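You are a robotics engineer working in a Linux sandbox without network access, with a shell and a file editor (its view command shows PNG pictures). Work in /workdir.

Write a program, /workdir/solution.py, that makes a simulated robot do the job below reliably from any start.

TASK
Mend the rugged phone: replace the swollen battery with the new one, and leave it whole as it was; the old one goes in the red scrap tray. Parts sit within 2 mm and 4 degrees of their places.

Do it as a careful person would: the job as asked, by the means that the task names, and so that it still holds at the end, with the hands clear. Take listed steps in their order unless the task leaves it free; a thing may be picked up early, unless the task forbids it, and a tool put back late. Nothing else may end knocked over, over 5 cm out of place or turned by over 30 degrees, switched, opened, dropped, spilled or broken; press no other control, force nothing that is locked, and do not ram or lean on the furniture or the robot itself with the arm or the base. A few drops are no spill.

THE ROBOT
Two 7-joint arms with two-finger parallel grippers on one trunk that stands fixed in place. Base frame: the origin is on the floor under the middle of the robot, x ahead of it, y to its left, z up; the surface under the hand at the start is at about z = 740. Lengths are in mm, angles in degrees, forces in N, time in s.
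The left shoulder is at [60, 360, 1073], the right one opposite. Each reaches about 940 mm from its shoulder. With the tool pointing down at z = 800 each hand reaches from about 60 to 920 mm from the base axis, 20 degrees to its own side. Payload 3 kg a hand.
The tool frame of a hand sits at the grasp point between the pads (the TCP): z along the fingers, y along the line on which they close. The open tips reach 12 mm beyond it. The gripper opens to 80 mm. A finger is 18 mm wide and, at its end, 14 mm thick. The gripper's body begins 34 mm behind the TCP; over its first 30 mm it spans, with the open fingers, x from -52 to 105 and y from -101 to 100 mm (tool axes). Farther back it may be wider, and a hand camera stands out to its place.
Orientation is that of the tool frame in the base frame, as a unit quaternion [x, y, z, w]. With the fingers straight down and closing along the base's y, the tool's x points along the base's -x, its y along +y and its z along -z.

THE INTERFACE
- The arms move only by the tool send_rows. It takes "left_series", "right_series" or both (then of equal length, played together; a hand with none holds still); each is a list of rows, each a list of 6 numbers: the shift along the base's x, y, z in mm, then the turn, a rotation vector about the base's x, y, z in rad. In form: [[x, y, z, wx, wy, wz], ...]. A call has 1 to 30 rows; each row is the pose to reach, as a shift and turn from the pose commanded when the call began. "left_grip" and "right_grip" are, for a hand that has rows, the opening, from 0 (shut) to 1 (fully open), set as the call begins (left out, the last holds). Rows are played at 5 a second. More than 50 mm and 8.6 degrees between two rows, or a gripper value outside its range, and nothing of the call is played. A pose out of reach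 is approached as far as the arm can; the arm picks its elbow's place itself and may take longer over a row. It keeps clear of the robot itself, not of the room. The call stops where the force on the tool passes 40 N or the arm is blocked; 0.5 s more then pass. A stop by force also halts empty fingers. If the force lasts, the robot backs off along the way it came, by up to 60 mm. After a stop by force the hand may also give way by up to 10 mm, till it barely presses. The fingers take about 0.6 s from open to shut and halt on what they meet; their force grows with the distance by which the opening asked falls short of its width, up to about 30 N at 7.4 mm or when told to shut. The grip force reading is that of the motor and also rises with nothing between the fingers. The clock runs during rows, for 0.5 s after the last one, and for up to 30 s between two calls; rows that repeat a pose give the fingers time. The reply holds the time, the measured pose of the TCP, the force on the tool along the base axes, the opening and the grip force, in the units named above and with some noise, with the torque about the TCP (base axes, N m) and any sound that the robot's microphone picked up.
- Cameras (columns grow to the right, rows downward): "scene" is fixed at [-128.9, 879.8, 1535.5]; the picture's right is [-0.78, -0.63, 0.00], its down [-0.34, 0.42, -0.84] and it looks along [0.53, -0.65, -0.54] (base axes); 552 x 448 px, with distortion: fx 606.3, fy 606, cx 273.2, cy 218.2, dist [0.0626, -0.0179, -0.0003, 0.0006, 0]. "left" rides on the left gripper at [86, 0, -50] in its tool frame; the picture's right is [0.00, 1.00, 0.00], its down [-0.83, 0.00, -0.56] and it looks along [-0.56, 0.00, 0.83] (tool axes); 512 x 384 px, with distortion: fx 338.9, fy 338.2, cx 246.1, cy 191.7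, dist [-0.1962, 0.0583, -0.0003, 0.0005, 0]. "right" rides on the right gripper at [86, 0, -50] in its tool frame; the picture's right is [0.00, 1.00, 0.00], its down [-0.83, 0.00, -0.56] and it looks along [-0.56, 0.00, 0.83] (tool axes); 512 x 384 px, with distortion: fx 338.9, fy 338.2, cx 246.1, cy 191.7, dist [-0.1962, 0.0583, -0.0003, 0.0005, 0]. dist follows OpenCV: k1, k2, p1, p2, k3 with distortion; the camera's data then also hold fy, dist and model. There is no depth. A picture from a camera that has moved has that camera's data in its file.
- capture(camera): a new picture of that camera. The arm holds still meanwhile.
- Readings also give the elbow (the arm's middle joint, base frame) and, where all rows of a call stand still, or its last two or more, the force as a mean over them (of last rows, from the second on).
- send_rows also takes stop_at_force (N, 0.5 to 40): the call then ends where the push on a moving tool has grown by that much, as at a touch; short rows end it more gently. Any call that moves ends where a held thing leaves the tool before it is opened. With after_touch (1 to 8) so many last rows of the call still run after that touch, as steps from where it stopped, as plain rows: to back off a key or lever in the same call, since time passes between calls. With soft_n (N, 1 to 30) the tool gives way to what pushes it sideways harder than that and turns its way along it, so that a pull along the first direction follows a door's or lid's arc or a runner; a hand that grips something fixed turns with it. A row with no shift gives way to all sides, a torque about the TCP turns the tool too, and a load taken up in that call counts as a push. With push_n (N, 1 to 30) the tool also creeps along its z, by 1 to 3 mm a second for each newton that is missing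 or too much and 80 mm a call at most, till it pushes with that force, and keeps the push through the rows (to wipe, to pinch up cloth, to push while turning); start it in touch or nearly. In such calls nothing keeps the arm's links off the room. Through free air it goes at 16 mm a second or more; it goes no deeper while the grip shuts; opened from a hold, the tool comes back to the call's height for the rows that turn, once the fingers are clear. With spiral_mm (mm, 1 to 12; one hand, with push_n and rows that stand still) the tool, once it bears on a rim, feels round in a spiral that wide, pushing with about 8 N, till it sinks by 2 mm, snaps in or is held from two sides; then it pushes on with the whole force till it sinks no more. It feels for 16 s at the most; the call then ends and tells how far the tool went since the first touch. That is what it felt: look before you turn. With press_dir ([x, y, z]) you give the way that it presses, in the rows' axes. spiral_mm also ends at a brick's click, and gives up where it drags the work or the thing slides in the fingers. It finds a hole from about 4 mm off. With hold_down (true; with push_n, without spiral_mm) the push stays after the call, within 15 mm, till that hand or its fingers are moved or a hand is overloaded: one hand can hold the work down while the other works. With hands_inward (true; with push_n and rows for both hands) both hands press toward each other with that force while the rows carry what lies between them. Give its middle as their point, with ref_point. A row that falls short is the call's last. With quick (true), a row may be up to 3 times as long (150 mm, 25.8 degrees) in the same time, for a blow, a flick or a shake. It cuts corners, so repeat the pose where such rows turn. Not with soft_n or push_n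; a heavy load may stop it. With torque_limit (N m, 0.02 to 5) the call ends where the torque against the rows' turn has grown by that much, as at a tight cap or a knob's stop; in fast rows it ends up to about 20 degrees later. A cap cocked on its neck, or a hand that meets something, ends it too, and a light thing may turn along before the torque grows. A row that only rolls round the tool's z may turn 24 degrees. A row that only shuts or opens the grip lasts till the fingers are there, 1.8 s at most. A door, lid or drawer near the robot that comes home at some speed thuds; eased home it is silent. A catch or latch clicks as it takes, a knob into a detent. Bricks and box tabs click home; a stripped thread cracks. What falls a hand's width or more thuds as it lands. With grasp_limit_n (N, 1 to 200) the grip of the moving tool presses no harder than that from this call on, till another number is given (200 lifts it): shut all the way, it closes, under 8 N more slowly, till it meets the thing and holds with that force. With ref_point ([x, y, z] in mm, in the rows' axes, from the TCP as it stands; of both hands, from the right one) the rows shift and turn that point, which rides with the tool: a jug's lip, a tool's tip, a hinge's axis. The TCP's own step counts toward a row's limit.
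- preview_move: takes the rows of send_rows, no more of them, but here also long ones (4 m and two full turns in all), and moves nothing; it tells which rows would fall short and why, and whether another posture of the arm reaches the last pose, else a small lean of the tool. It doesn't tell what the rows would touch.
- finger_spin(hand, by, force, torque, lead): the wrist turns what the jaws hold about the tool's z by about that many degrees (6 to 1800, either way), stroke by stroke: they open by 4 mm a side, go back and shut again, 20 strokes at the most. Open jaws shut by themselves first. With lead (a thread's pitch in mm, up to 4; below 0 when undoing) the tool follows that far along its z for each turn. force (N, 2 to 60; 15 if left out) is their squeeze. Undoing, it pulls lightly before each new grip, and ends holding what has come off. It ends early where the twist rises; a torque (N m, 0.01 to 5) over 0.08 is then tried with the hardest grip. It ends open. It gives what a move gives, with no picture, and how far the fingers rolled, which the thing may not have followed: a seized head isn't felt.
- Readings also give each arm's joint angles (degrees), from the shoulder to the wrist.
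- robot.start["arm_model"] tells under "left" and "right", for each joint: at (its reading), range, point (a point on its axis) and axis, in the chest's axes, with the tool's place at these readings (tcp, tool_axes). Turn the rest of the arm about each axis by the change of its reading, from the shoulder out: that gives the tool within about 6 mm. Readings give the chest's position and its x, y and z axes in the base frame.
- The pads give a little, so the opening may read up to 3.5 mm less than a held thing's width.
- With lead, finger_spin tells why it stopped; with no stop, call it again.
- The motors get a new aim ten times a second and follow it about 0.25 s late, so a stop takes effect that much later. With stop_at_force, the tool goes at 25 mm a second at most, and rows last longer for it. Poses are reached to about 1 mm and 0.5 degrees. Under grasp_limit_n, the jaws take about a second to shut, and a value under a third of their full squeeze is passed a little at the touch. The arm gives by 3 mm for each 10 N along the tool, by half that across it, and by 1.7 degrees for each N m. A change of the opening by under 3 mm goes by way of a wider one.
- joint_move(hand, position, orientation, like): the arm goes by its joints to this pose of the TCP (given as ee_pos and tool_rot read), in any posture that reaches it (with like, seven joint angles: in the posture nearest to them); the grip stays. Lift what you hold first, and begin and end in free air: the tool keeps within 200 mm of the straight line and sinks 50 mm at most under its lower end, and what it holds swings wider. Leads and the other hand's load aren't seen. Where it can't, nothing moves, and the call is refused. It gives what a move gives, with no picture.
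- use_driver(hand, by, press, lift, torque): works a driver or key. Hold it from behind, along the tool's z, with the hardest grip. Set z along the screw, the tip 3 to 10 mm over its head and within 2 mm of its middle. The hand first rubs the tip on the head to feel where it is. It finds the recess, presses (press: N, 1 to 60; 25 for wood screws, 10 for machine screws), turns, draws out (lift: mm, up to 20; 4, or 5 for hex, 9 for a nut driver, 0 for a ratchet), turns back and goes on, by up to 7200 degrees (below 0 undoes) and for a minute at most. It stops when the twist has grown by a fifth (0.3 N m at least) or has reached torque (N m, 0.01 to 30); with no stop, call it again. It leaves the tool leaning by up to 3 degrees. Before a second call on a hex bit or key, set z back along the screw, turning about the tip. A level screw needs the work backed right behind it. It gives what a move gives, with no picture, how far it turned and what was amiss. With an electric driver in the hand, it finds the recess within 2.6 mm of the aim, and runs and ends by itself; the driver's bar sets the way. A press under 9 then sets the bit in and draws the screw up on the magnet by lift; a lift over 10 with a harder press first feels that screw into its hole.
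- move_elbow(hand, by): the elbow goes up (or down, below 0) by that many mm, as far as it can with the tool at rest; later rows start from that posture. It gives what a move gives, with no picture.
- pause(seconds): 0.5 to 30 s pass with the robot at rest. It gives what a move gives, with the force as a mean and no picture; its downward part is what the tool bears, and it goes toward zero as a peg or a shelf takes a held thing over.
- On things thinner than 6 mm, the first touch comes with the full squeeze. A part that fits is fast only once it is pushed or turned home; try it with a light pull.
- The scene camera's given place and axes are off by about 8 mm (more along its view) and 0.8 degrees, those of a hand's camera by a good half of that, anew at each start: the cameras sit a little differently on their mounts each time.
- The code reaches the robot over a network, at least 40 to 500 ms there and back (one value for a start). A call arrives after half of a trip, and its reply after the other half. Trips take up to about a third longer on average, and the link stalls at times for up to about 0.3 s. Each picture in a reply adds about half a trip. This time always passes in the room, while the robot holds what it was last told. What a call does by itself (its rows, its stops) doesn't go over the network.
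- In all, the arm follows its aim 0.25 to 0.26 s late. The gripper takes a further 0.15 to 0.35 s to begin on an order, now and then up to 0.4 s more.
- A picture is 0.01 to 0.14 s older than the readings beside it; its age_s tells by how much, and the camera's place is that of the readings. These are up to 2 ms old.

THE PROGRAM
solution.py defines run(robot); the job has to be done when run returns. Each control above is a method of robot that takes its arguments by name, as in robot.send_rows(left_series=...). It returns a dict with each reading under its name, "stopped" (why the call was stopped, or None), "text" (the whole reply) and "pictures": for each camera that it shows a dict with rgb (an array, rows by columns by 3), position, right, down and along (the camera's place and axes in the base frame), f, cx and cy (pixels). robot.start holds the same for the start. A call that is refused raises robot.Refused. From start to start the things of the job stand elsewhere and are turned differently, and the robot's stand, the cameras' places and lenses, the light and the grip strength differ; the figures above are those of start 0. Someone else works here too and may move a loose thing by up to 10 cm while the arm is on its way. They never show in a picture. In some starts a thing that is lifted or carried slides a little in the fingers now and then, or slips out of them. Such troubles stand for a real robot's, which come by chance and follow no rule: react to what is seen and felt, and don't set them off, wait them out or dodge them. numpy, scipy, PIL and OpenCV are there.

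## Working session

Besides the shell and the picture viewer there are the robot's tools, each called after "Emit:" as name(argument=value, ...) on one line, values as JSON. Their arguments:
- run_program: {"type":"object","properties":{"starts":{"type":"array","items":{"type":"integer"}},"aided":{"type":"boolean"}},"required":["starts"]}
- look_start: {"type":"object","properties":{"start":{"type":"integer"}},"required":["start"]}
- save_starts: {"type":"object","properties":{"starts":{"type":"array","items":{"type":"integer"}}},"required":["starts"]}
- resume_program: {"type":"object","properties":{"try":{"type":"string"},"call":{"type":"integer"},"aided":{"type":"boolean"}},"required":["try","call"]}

Start 0 reads:
time_s: 0.0
left_ee_pos: [446.9, 257.9, 1068.3]
left_tool_rot: [0.0, 1.0, 0.0, 0.0]
left_force: [0.2, 1.2, 0.4]
left_torque: [0.01, 0.01, -0.04]
left_grip_width: 80.0
left_grasp_force: 0.1
left_joint angles: [6.0, -25.9, 8.2, 145.3, 4.1, 60.5, 11.4]
left_elbow: [-4.1, 355.5, 1391.8]
right_ee_pos: [607.5, -141.2, 1075.7]
right_tool_rot: [0.0, 1.0, 0.0, 0.0]
right_force: [-0.7, 0.3, 0.5]
right_torque: [0.0, -0.02, 0.0]
right_grip_width: 79.9
right_grasp_force: 0.1
right_joint angles: [16.7, 7.0, 5.3, 109.0, -0.7, 64.0, 22.3]
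right_elbow: [174.7, -317.1, 1377.2]
chest position: [0.1, -0.2, 1072.9]
chest axes: [[1.0, 0.0, 0.0], [0.0, 1.0, 0.0], [0.0, 0.0, 1.0]]
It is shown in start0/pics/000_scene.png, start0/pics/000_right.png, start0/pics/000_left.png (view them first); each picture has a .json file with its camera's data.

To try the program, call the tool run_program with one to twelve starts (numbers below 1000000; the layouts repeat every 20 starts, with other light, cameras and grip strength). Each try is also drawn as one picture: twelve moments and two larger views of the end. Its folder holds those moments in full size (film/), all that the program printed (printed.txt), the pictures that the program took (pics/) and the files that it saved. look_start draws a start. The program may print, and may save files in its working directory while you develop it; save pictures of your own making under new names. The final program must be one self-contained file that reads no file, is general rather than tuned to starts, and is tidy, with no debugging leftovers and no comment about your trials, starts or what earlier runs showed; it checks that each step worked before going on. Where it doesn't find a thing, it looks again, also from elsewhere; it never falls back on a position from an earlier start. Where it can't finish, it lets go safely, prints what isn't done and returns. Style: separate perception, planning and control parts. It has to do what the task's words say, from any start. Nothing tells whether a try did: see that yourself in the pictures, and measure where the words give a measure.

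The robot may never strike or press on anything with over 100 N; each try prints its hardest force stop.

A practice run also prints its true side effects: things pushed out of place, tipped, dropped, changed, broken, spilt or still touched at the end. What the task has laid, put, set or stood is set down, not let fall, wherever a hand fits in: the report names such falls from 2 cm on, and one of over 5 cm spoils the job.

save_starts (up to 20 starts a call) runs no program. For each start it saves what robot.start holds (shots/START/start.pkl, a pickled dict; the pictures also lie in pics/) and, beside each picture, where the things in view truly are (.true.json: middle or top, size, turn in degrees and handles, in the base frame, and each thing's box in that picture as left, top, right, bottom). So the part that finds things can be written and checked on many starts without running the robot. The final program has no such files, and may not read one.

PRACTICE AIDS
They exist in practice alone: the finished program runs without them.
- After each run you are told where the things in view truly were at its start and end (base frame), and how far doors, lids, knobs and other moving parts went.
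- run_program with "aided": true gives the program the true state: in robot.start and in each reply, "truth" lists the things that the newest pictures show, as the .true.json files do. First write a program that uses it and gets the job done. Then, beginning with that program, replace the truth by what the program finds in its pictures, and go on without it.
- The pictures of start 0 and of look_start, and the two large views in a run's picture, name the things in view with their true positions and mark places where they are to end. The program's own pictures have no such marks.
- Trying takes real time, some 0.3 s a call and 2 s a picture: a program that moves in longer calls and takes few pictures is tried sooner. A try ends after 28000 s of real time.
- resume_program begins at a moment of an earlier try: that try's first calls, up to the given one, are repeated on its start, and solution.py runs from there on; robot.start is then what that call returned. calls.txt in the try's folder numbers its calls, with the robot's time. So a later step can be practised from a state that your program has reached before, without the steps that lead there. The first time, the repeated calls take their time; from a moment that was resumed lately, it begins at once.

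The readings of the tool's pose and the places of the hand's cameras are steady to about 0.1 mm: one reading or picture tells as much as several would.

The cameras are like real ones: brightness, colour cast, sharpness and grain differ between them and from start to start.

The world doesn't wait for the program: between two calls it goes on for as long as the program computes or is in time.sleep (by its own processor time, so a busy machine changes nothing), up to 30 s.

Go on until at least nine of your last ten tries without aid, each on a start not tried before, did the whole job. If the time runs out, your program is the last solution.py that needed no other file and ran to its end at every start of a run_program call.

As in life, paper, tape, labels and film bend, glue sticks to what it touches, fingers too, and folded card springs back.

```bash
cd /workdir; ls -laR . | head -50; for f in start0/pics/*.json; do echo $f; cat $f; echo; done; nproc; free -g; python -c "import cv2, scipy, numpy; print(cv2.__version__, scipy.__version__, numpy.__version__)"
```

```text
.:
total 16
drwxr-xr-x  4 agent agent 4096 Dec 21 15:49 .
drwxr-xr-x 22 root  root  4096 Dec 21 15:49 ..
drwxr-xr-x  2 agent agent 4096 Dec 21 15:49 pics
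drwxr-xr-x  3 agent agent 4096 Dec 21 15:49 start0

./pics:
total 8
drwxr-xr-x 2 agent agent 4096 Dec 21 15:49 .
drwxr-xr-x 4 agent agent 4096 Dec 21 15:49 ..

./start0:
total 12
drwxr-xr-x 3 agent agent 4096 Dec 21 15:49 .
drwxr-xr-x 4 agent agent 4096 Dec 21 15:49 ..
drwxr-xr-x 2 agent agent 4096 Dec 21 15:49 pics

./start0/pics:
total 816
drwxr-xr-x 2 agent agent   4096 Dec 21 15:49 .
drwxr-xr-x 3 agent agent   4096 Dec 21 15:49 ..
-rw-r--r-- 1 agent agent    273 Jan  1  1970 000_left.json
-rw-r--r-- 1 agent agent 239892 Jan  1  1970 000_left.png
-rw-r--r-- 1 agent agent    272 Jan  1  1970 000_right.json
-rw-r--r-- 1 agent agent 236019 Jan  1  1970 000_right.png
-rw-r--r-- 1 agent agent    277 Jan  1  1970 000_scene.json
-rw-r--r-- 1 agent agent 333019 Jan  1  1970 000_scene.png
start0/pics/000_left.json
{"position": [361.3, 258.1, 1118.2], "right": [0.0009, 1.0, 0.0005], "down": [0.8277, -0.0011, 0.5612], "along": [0.5612, -0.0001, -0.8277], "f": 338.9, "cx": 246.1, "cy": 191.7, "fy": 338.2, "dist": [-0.1962, 0.0583, -0.0003, 0.0005, 0], "model": "radial", "age_s": 0.038}
start0/pics/000_right.json
{"position": [521.4, -141.6, 1125.6], "right": [0.0011, 1.0, 0.0003], "down": [0.828, -0.0011, 0.5608], "along": [0.5608, -0.0004, -0.828], "f": 338.9, "cx": 246.1, "cy": 191.7, "fy": 338.2, "dist": [-0.1962, 0.0583, -0.0003, 0.0005, 0], "model": "radial", "age_s": 0.039}
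start0/pics/000_scene.json
{"position": [-128.9, 879.8, 1535.5], "right": [-0.7765, -0.6302, 0.0], "down": [-0.3396, 0.4184, -0.8424], "along": [0.5308, -0.6541, -0.5389], "f": 606.3, "cx": 273.2, "cy": 218.2, "fy": 606.0, "dist": [0.0626, -0.0179, -0.0003, 0.0006, 0], "model": "radial", "age_s": 0.019}
2
               total        used        free      shared  buff/cache   available
Mem:               3           0           3           0           0           3
Swap:              0           0           0
4.12.0 1.16.1 2.3.5
```

View /workdir/start0/pics/000_scene.png

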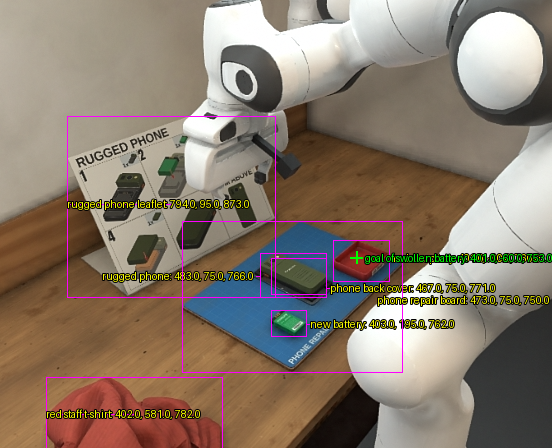

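View /workdir/start0/pics/000_right.png

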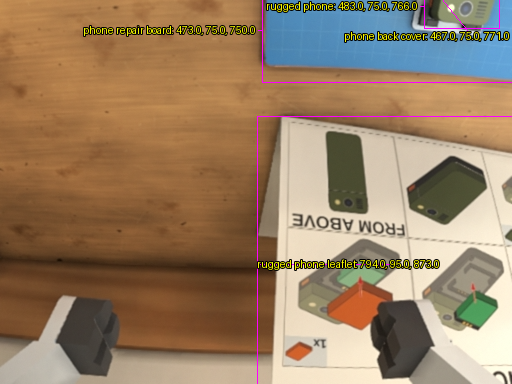

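View /workdir/start0/pics/000_left.png

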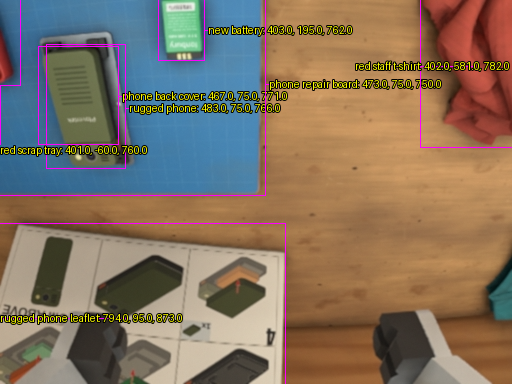

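Emit:
save_starts(starts=[0,1,2,3,4,5,6,7,8,9,10,11,12,13,14,15,16,17,18,19])

```text
shots/0: start.pkl, pics/000_scene.true.json, pics/000_right.true.json, pics/000_left.true.json
shots/1: start.pkl, pics/000_scene.true.json, pics/000_right.true.json, pics/000_left.true.json
shots/2: start.pkl, pics/000_scene.true.json, pics/000_right.true.json, pics/000_left.true.json
shots/3: start.pkl, pics/000_scene.true.json, pics/000_right.true.json, pics/000_left.true.json
shots/4: start.pkl, pics/000_scene.true.json, pics/000_right.true.json, pics/000_left.true.json
shots/5: start.pkl, pics/000_scene.true.json, pics/000_right.true.json, pics/000_left.true.json
shots/6: start.pkl, pics/000_scene.true.json, pics/000_right.true.json, pics/000_left.true.json
shots/7: start.pkl, pics/000_scene.true.json, pics/000_right.true.json, pics/000_left.true.json
shots/8: start.pkl, pics/000_scene.true.json, pics/000_right.true.json, pics/000_left.true.json
shots/9: start.pkl, pics/000_scene.true.json, pics/000_right.true.json, pics/000_left.true.json
shots/10: start.pkl, pics/000_scene.true.json, pics/000_right.true.json, pics/000_left.true.json
shots/11: start.pkl, pics/000_scene.true.json, pics/000_right.true.json, pics/000_left.true.json
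shots/12: start.pkl, pics/000_scene.true.json, pics/000_right.true.json, pics/000_left.true.json
shots/13: start.pkl, pics/000_scene.true.json, pics/000_right.true.json, pics/000_left.true.json
shots/14: start.pkl, pics/000_scene.true.json, pics/000_right.true.json, pics/000_left.true.json
shots/15: start.pkl, pics/000_scene.true.json, pics/000_right.true.json, pics/000_left.true.json
shots/16: start.pkl, pics/000_scene.true.json, pics/000_right.true.json, pics/000_left.true.json
shots/17: start.pkl, pics/000_scene.true.json, pics/000_right.true.json, pics/000_left.true.json
shots/18: start.pkl, pics/000_scene.true.json, pics/000_right.true.json, pics/000_left.true.json
shots/19: start.pkl, pics/000_scene.true.json, pics/000_right.true.json, pics/000_left.true.json
```

Emit:
look_start(start=1)

```text
time_s: 0.0
left_ee_pos: [638.8, 119.6, 1020.9]
left_tool_rot: [0.0, 1.0, 0.0, 0.0]
left_force: [0.0, -0.9, 0.3]
left_torque: [-0.01, 0.01, -0.01]
left_grip_width: 80.0
left_grasp_force: 0.1
left_joint angles: [18.2, 16.1, 4.8, 104.7, -1.5, 59.2, 23.6]
left_elbow: [217.3, 300.9, 1353.3]
right_ee_pos: [510.3, -278.4, 1067.4]
right_tool_rot: [0.0, 1.0, 0.0, 0.0]
right_force: [-0.2, -0.7, -0.4]
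right_torque: [-0.02, 0.02, -0.01]
right_grip_width: 79.9
right_grasp_force: 0.1
right_joint angles: [5.4, -15.2, 4.6, 135.8, 1.4, 59.3, 9.1]
right_elbow: [57.6, -351.9, 1400.0]
chest position: [0.1, 0.2, 1072.9]
chest axes: [[1.0, 0.0004, 0.0], [-0.0004, 1.0, 0.0], [0.0, 0.0, 1.0]]
pictures: runs/002_start1/pics/000_scene.png, runs/002_start1/pics/000_right.png, runs/002_start1/pics/000_left.png
```

```bash
cd /workdir; ls -R shots/0 runs; for f in shots/0/pics/*.true.json; do echo $f; cat $f; echo; done; python -c "
import pickle
d=pickle.load(open('shots/0/start.pkl','rb'))
for k,v in d.items():
    if k=='pictures':
        for c,p in v.items(): print(c,{a:(b if a!='rgb' else b.shape) for a,b in p.items()})
    else: print(k,repr(v))
"
```

```text
runs:
002_start1

runs/002_start1:
pics

runs/002_start1/pics:
000_left.json
000_left.png
000_right.json
000_right.png
000_scene.json
000_scene.png

shots/0:
pics
start.pkl

shots/0/pics:
000_left.json
000_left.png
000_left.true.json
000_right.json
000_right.png
000_right.true.json
000_scene.json
000_scene.png
000_scene.true.json
shots/0/pics/000_left.true.json
{"time_s": 0.0, "things": [{"name": "new battery", "centre": [403.0, 195.0, 762.0], "size": [36.0, 58.0, 9.0], "yaw": -90.0, "tilt": 0, "foot_top_z": [757.0, 766.0], "box": [158, -2, 204, 60]}, {"name": "phone back cover", "centre": [467.0, 75.0, 771.0], "size": [58.0, 103.0, 14.0], "yaw": -90.0, "tilt": 0, "foot_top_z": [764.0, 778.0], "box": [38, 46, 118, 144]}, {"name": "scrap red", "top": [401.0, -60.0, 753.0], "size": [94.0, 78.0], "yaw": -90.0}, {"name": "rugged phone", "centre": [483.0, 75.0, 766.0], "size": [58.0, 136.0, 25.0], "yaw": -90.0, "tilt": 0, "foot_top_z": [753.0, 778.0], "box": [46, 44, 125, 168]}, {"name": "phone repair board", "centre": [473.0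, 75.0, 750.0], "size": [400.0, 280.0, 20.0], "yaw": -90.0, "tilt": 0, "foot_top_z": [740.0, 760.0], "box": [-32, -27, 265, 195]}, {"name": "red scrap tray", "centre": [401.0, -60.0, 760.0], "size": [100.0, 84.0, 22.0], "yaw": -90.0, "tilt": 0, "foot_top_z": [749.0, 771.0], "box": [-28, -3, 20, 85]}, {"name": "rugged phone leaflet", "centre": [794.0, 95.0, 873.0], "size": [420.0, 193.0, 265.0], "yaw": -97.0, "tilt": 0, "foot_top_z": [740.0, 1005.0], "box": [-31, 223, 285, 410]}, {"name": "red staff t-shirt", "centre": [402.0, 581.0, 782.0], "corners": [[271.0, 603.0, 754.0], [357.0, 436.0, 745.0], [529.0, 558.0, 744.0], [444.0, 682.0, 801.0]], "top_z": 879.0, "box": [420, -18, 524, 147]}]}
shots/0/pics/000_right.true.json
{"time_s": 0.0, "things": [{"name": "new battery", "centre": [403.0, 195.0, 762.0], "size": [36.0, 58.0, 9.0], "yaw": -90.0, "tilt": 0, "foot_top_z": [757.0, 766.0]}, {"name": "phone back cover", "centre": [467.0, 75.0, 771.0], "size": [58.0, 103.0, 14.0], "yaw": -90.0, "tilt": 0, "foot_top_z": [764.0, 778.0], "box": [436, -16, 499, -8]}, {"name": "scrap red", "top": [401.0, -60.0, 753.0], "size": [94.0, 78.0], "yaw": -90.0}, {"name": "rugged phone", "centre": [483.0, 75.0, 766.0], "size": [58.0, 136.0, 25.0], "yaw": -90.0, "tilt": 0, "foot_top_z": [753.0, 778.0], "box": [424, -18, 499, 28]}, {"name": "phone repair board", "centre": [473.0, 75.0, 750.0], "size": [400.0, 280.0, 20.0], "yaw": -90.0, "tilt": 0, "foot_top_z": [740.0, 760.0], "box": [262, -27, 521, 82]}, {"name": "red scrap tray", "centre": [401.0, -60.0, 760.0], "size": [100.0, 84.0, 22.0], "yaw": -90.0, "tilt": 0, "foot_top_z": [749.0, 771.0]}, {"name": "rugged phone leaflet", "centre": [794.0, 95.0, 873.0], "size": [420.0, 193.0, 265.0], "yaw": -97.0, "tilt": 0, "foot_top_z": [740.0, 1005.0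], "box": [257, 116, 523, 410]}, {"name": "red staff t-shirt", "centre": [402.0, 581.0, 782.0], "corners": [[271.0, 603.0, 754.0], [357.0, 436.0, 745.0], [529.0, 558.0, 744.0], [444.0, 682.0, 801.0]], "top_z": 879.0}]}
shots/0/pics/000_scene.true.json
{"time_s": 0.0, "things": [{"name": "new battery", "centre": [403.0, 195.0, 762.0], "size": [36.0, 58.0, 9.0], "yaw": -90.0, "tilt": 0, "foot_top_z": [757.0, 766.0], "box": [271, 310, 306, 336]}, {"name": "phone back cover", "centre": [467.0, 75.0, 771.0], "size": [58.0, 103.0, 14.0], "yaw": -90.0, "tilt": 0, "foot_top_z": [764.0, 778.0], "box": [271, 258, 326, 294]}, {"name": "scrap red", "top": [401.0, -60.0, 753.0], "size": [94.0, 78.0], "yaw": -90.0}, {"name": "rugged phone", "centre": [483.0, 75.0, 766.0], "size": [58.0, 136.0, 25.0], "yaw": -90.0, "tilt": 0, "foot_top_z": [753.0, 778.0], "box": [260, 253, 326, 297]}, {"name": "phone repair board", "centre": [473.0, 75.0, 750.0], "size": [400.0, 280.0, 20.0], "yaw": -90.0, "tilt": 0, "foot_top_z": [740.0, 760.0], "box": [182, 221, 402, 372]}, {"name": "red scrap tray", "centre": [401.0, -60.0, 760.0], "size": [100.0, 84.0, 22.0], "yaw": -90.0, "tilt": 0, "foot_top_z": [749.0, 771.0], "box": [333, 240, 389, 281]}, {"name": "rugged phone leaflet", "centre": [794.0, 95.0, 873.0], "size": [420.0, 193.0, 265.0], "yaw": -97.0, "tilt": 0, "foot_top_z": [740.0, 1005.0], "box": [67, 116, 275, 297]}, {"name": "red staff t-shirt", "centre": [402.0, 581.0, 782.0], "corners": [[271.0, 603.0, 754.0], [357.0, 436.0, 745.0], [529.0, 558.0, 744.0], [444.0, 682.0, 801.0]], "top_z": 879.0, "box": [46, 377, 222, 451]}]}
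stopped None
text 'time_s: 0.0\nleft_ee_pos: [446.9, 257.9, 1068.3]\nleft_tool_rot: [0.0, 1.0, 0.0, 0.0]\nleft_force: [0.2, 1.2, 0.4]\nleft_torque: [0.01, 0.01, -0.04]\nleft_grip_width: 80.0\nleft_grasp_force: 0.1\nleft_joint angles: [6.0, -25.9, 8.2, 145.3, 4.1, 60.5, 11.4]\nleft_elbow: [-4.1, 355.5, 1391.8]\nright_ee_pos: [607.5, -141.2, 1075.7]\nright_tool_rot: [0.0, 1.0, 0.0, 0.0]\nright_force: [-0.7, 0.3, 0.5]\nright_torque: [0.0, -0.02, 0.0]\nright_grip_width: 79.9\nright_grasp_force: 0.1\nright_joint angles: [16.7, 7.0, 5.3, 109.0, -0.7, 64.0, 22.3]\nright_elbow: [174.7, -317.1, 1377.2]\nchest position: [0.1, -0.2, 1072.9]\nchest axes: [[1.0, 0.0, 0.0], [0.0, 1.0, 0.0], [0.0, 0.0, 1.0]]'
time_s 0.0
left_ee_pos [446.9, 257.9, 1068.3]
left_tool_rot [0.0, 1.0, 0.0, 0.0]
left_force [0.2, 1.2, 0.4]
left_torque [0.01, 0.01, -0.04]
left_grip_width 80.0
left_grasp_force 0.1
left_joint angles [6.0, -25.9, 8.2, 145.3, 4.1, 60.5, 11.4]
left_elbow [-4.1, 355.5, 1391.8]
right_ee_pos [607.5, -141.2, 1075.7]
right_tool_rot [0.0, 1.0, 0.0, 0.0]
right_force [-0.7, 0.3, 0.5]
right_torque [0.0, -0.02, 0.0]
right_grip_width 79.9
right_grasp_force 0.1
right_joint angles [16.7, 7.0, 5.3, 109.0, -0.7, 64.0, 22.3]
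right_elbow [174.7, -317.1, 1377.2]
chest position [0.1, -0.2, 1072.9]
chest axes [[1.0, 0.0, 0.0], [0.0, 1.0, 0.0], [0.0, 0.0, 1.0]]
scene {'position': array([-128.9,  879.8, 1535.5]), 'right': array([-0.7765, -0.6302,  0.    ]), 'down': array([-0.3396,  0.4184, -0.8424]), 'along': array([ 0.5308, -0.6541, -0.5389]), 'f': 606.3, 'cx': 273.2, 'cy': 218.2, 'fy': 606.0, 'dist': array([ 0.0626, -0.0179, -0.0003,  0.0006,  0.    ]), 'model': 'radial', 'age_s': 0.019, 'rgb': (448, 552, 3)}
right {'position': array([ 521.4, -141.6, 1125.6]), 'right': array([1.1e-03, 1.0e+00, 3.0e-04]), 'down': array([ 0.828 , -0.0011,  0.5608]), 'along': array([ 5.608e-01, -4.000e-04, -8.280e-01]), 'f': 338.9, 'cx': 246.1, 'cy': 191.7, 'fy': 338.2, 'dist': array([-0.1962,  0.0583, -0.0003,  0.0005,  0.    ]), 'model': 'radial', 'age_s': 0.039, 'rgb': (384, 512, 3)}
left {'position': array([ 361.3,  258.1, 1118.2]), 'right': array([9.e-04, 1.e+00, 5.e-04]), 'down': array([ 0.8277, -0.0011,  0.5612]), 'along': array([ 5.612e-01, -1.000e-04, -8.277e-01]), 'f': 338.9, 'cx': 246.1, 'cy': 191.7, 'fy': 338.2, 'dist': array([-0.1962,  0.0583, -0.0003,  0.0005,  0.    ]), 'model': 'radial', 'age_s': 0.038, 'rgb': (384, 512, 3)}
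arm_model {'left': {'at': [6.04, -25.95, 8.16, 145.31, 4.1, 60.47, 11.38], 'range': [[-164.0, 164.0], [-99.0, 99.0], [-164.0, 164.0], [6.0, 174.0], [-164.0, 164.0], [-33.0, 179.0], [-209.0, 119.0]], 'point': [[60.0, 360.0, 0.0], [60.0, 360.0, 0.0], [-77.5, 374.6, 284.1], [-5.7, 355.2, 319.9], [360.4, 275.5, 202.2], [360.4, 275.5, 202.2], [446.7, 258.1, 95.2]], 'axis': [[0.0, 0.0, -1.0], [0.1053, 0.9944, 0.0], [0.4352, -0.0461, -0.8992], [0.2312, 0.9709, 0.0621], [-0.853, 0.1716, 0.4929], [0.1972, 0.9804, 0.0], [0.0, 0.0, 1.0]], 'slides': [False, False, False, False, False, False, False], 'tcp': [446.7, 258.1, -4.8], 'tool_axes': [[-1.0, 0.0, 0.0], [0.0, 1.0, 0.0], [0.0, 0.0, -1.0]]}, 'right': {'at': [16.67, 6.99, 5.33, 109.0, -0.72, 64.05, 22.28], 'range': [[-164.0, 164.0], [-99.0, 99.0], [-164.0, 164.0], [6.0, 174.0], [-164.0, 164.0], [-33.0, 179.0], [-209.0, 119.0]], 'point': [[60.0, -360.0, 0.0], [60.0, -360.0, 0.0], [96.8, -349.0, 313.7], [172.7, -318.2, 303.7], [526.0, -174.6, 209.8], [526.0, -174.6, 209.8], [607.4, -141.3, 102.7]], 'axis': [[0.0, 0.0, 1.0], [-0.2868, 0.958, 0.0], [0.1165, 0.0349, 0.9926], [-0.374, 0.9274, 0.0113], [0.832, 0.3409, -0.4377], [-0.3791, 0.9254, 0.0001], [-0.0001, 0.0, -1.0]], 'slides': [False, False, False, False, False, False, False], 'tcp': [607.4, -141.3, 2.7], 'tool_axes': [[-1.0, 0.0, 0.0001], [0.0, 1.0, 0.0], [-0.0001, 0.0, -1.0]]}}
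```

```bash
cd /workdir; mkdir -p my; python -c "
import pickle, numpy as np, cv2
for g in range(2):
    ims=[]
    for s in range(g*10,g*10+10):
        d=pickle.load(open(f'shots/{s}/start.pkl','rb'))
        im=d['pictures']['scene']['rgb'].copy()
        cv2.putText(im,str(s),(5,25),0,0.9,(255,255,0),2)
        ims.append(im)
    print([i.shape for i in ims])
    ims=[cv2.resize(i,(500,406)) for i in ims]
    ims+= [np.zeros_like(ims[0])]*2
    m=np.vstack([np.hstack(ims[i*4:i*4+4]) for i in range(3)])
    cv2.imwrite(f'my/scenes{g}.png',m[:,:,::-1])
"
```

```text
[(448, 552, 3), (448, 552, 3), (448, 552, 3), (448, 552, 3), (448, 552, 3), (448, 552, 3), (448, 552, 3), (448, 552, 3), (448, 552, 3), (448, 552, 3)]
[(448, 552, 3), (448, 552, 3), (448, 552, 3), (448, 552, 3), (448, 552, 3), (448, 552, 3), (448, 552, 3), (448, 552, 3), (448, 552, 3), (448, 552, 3)]
```

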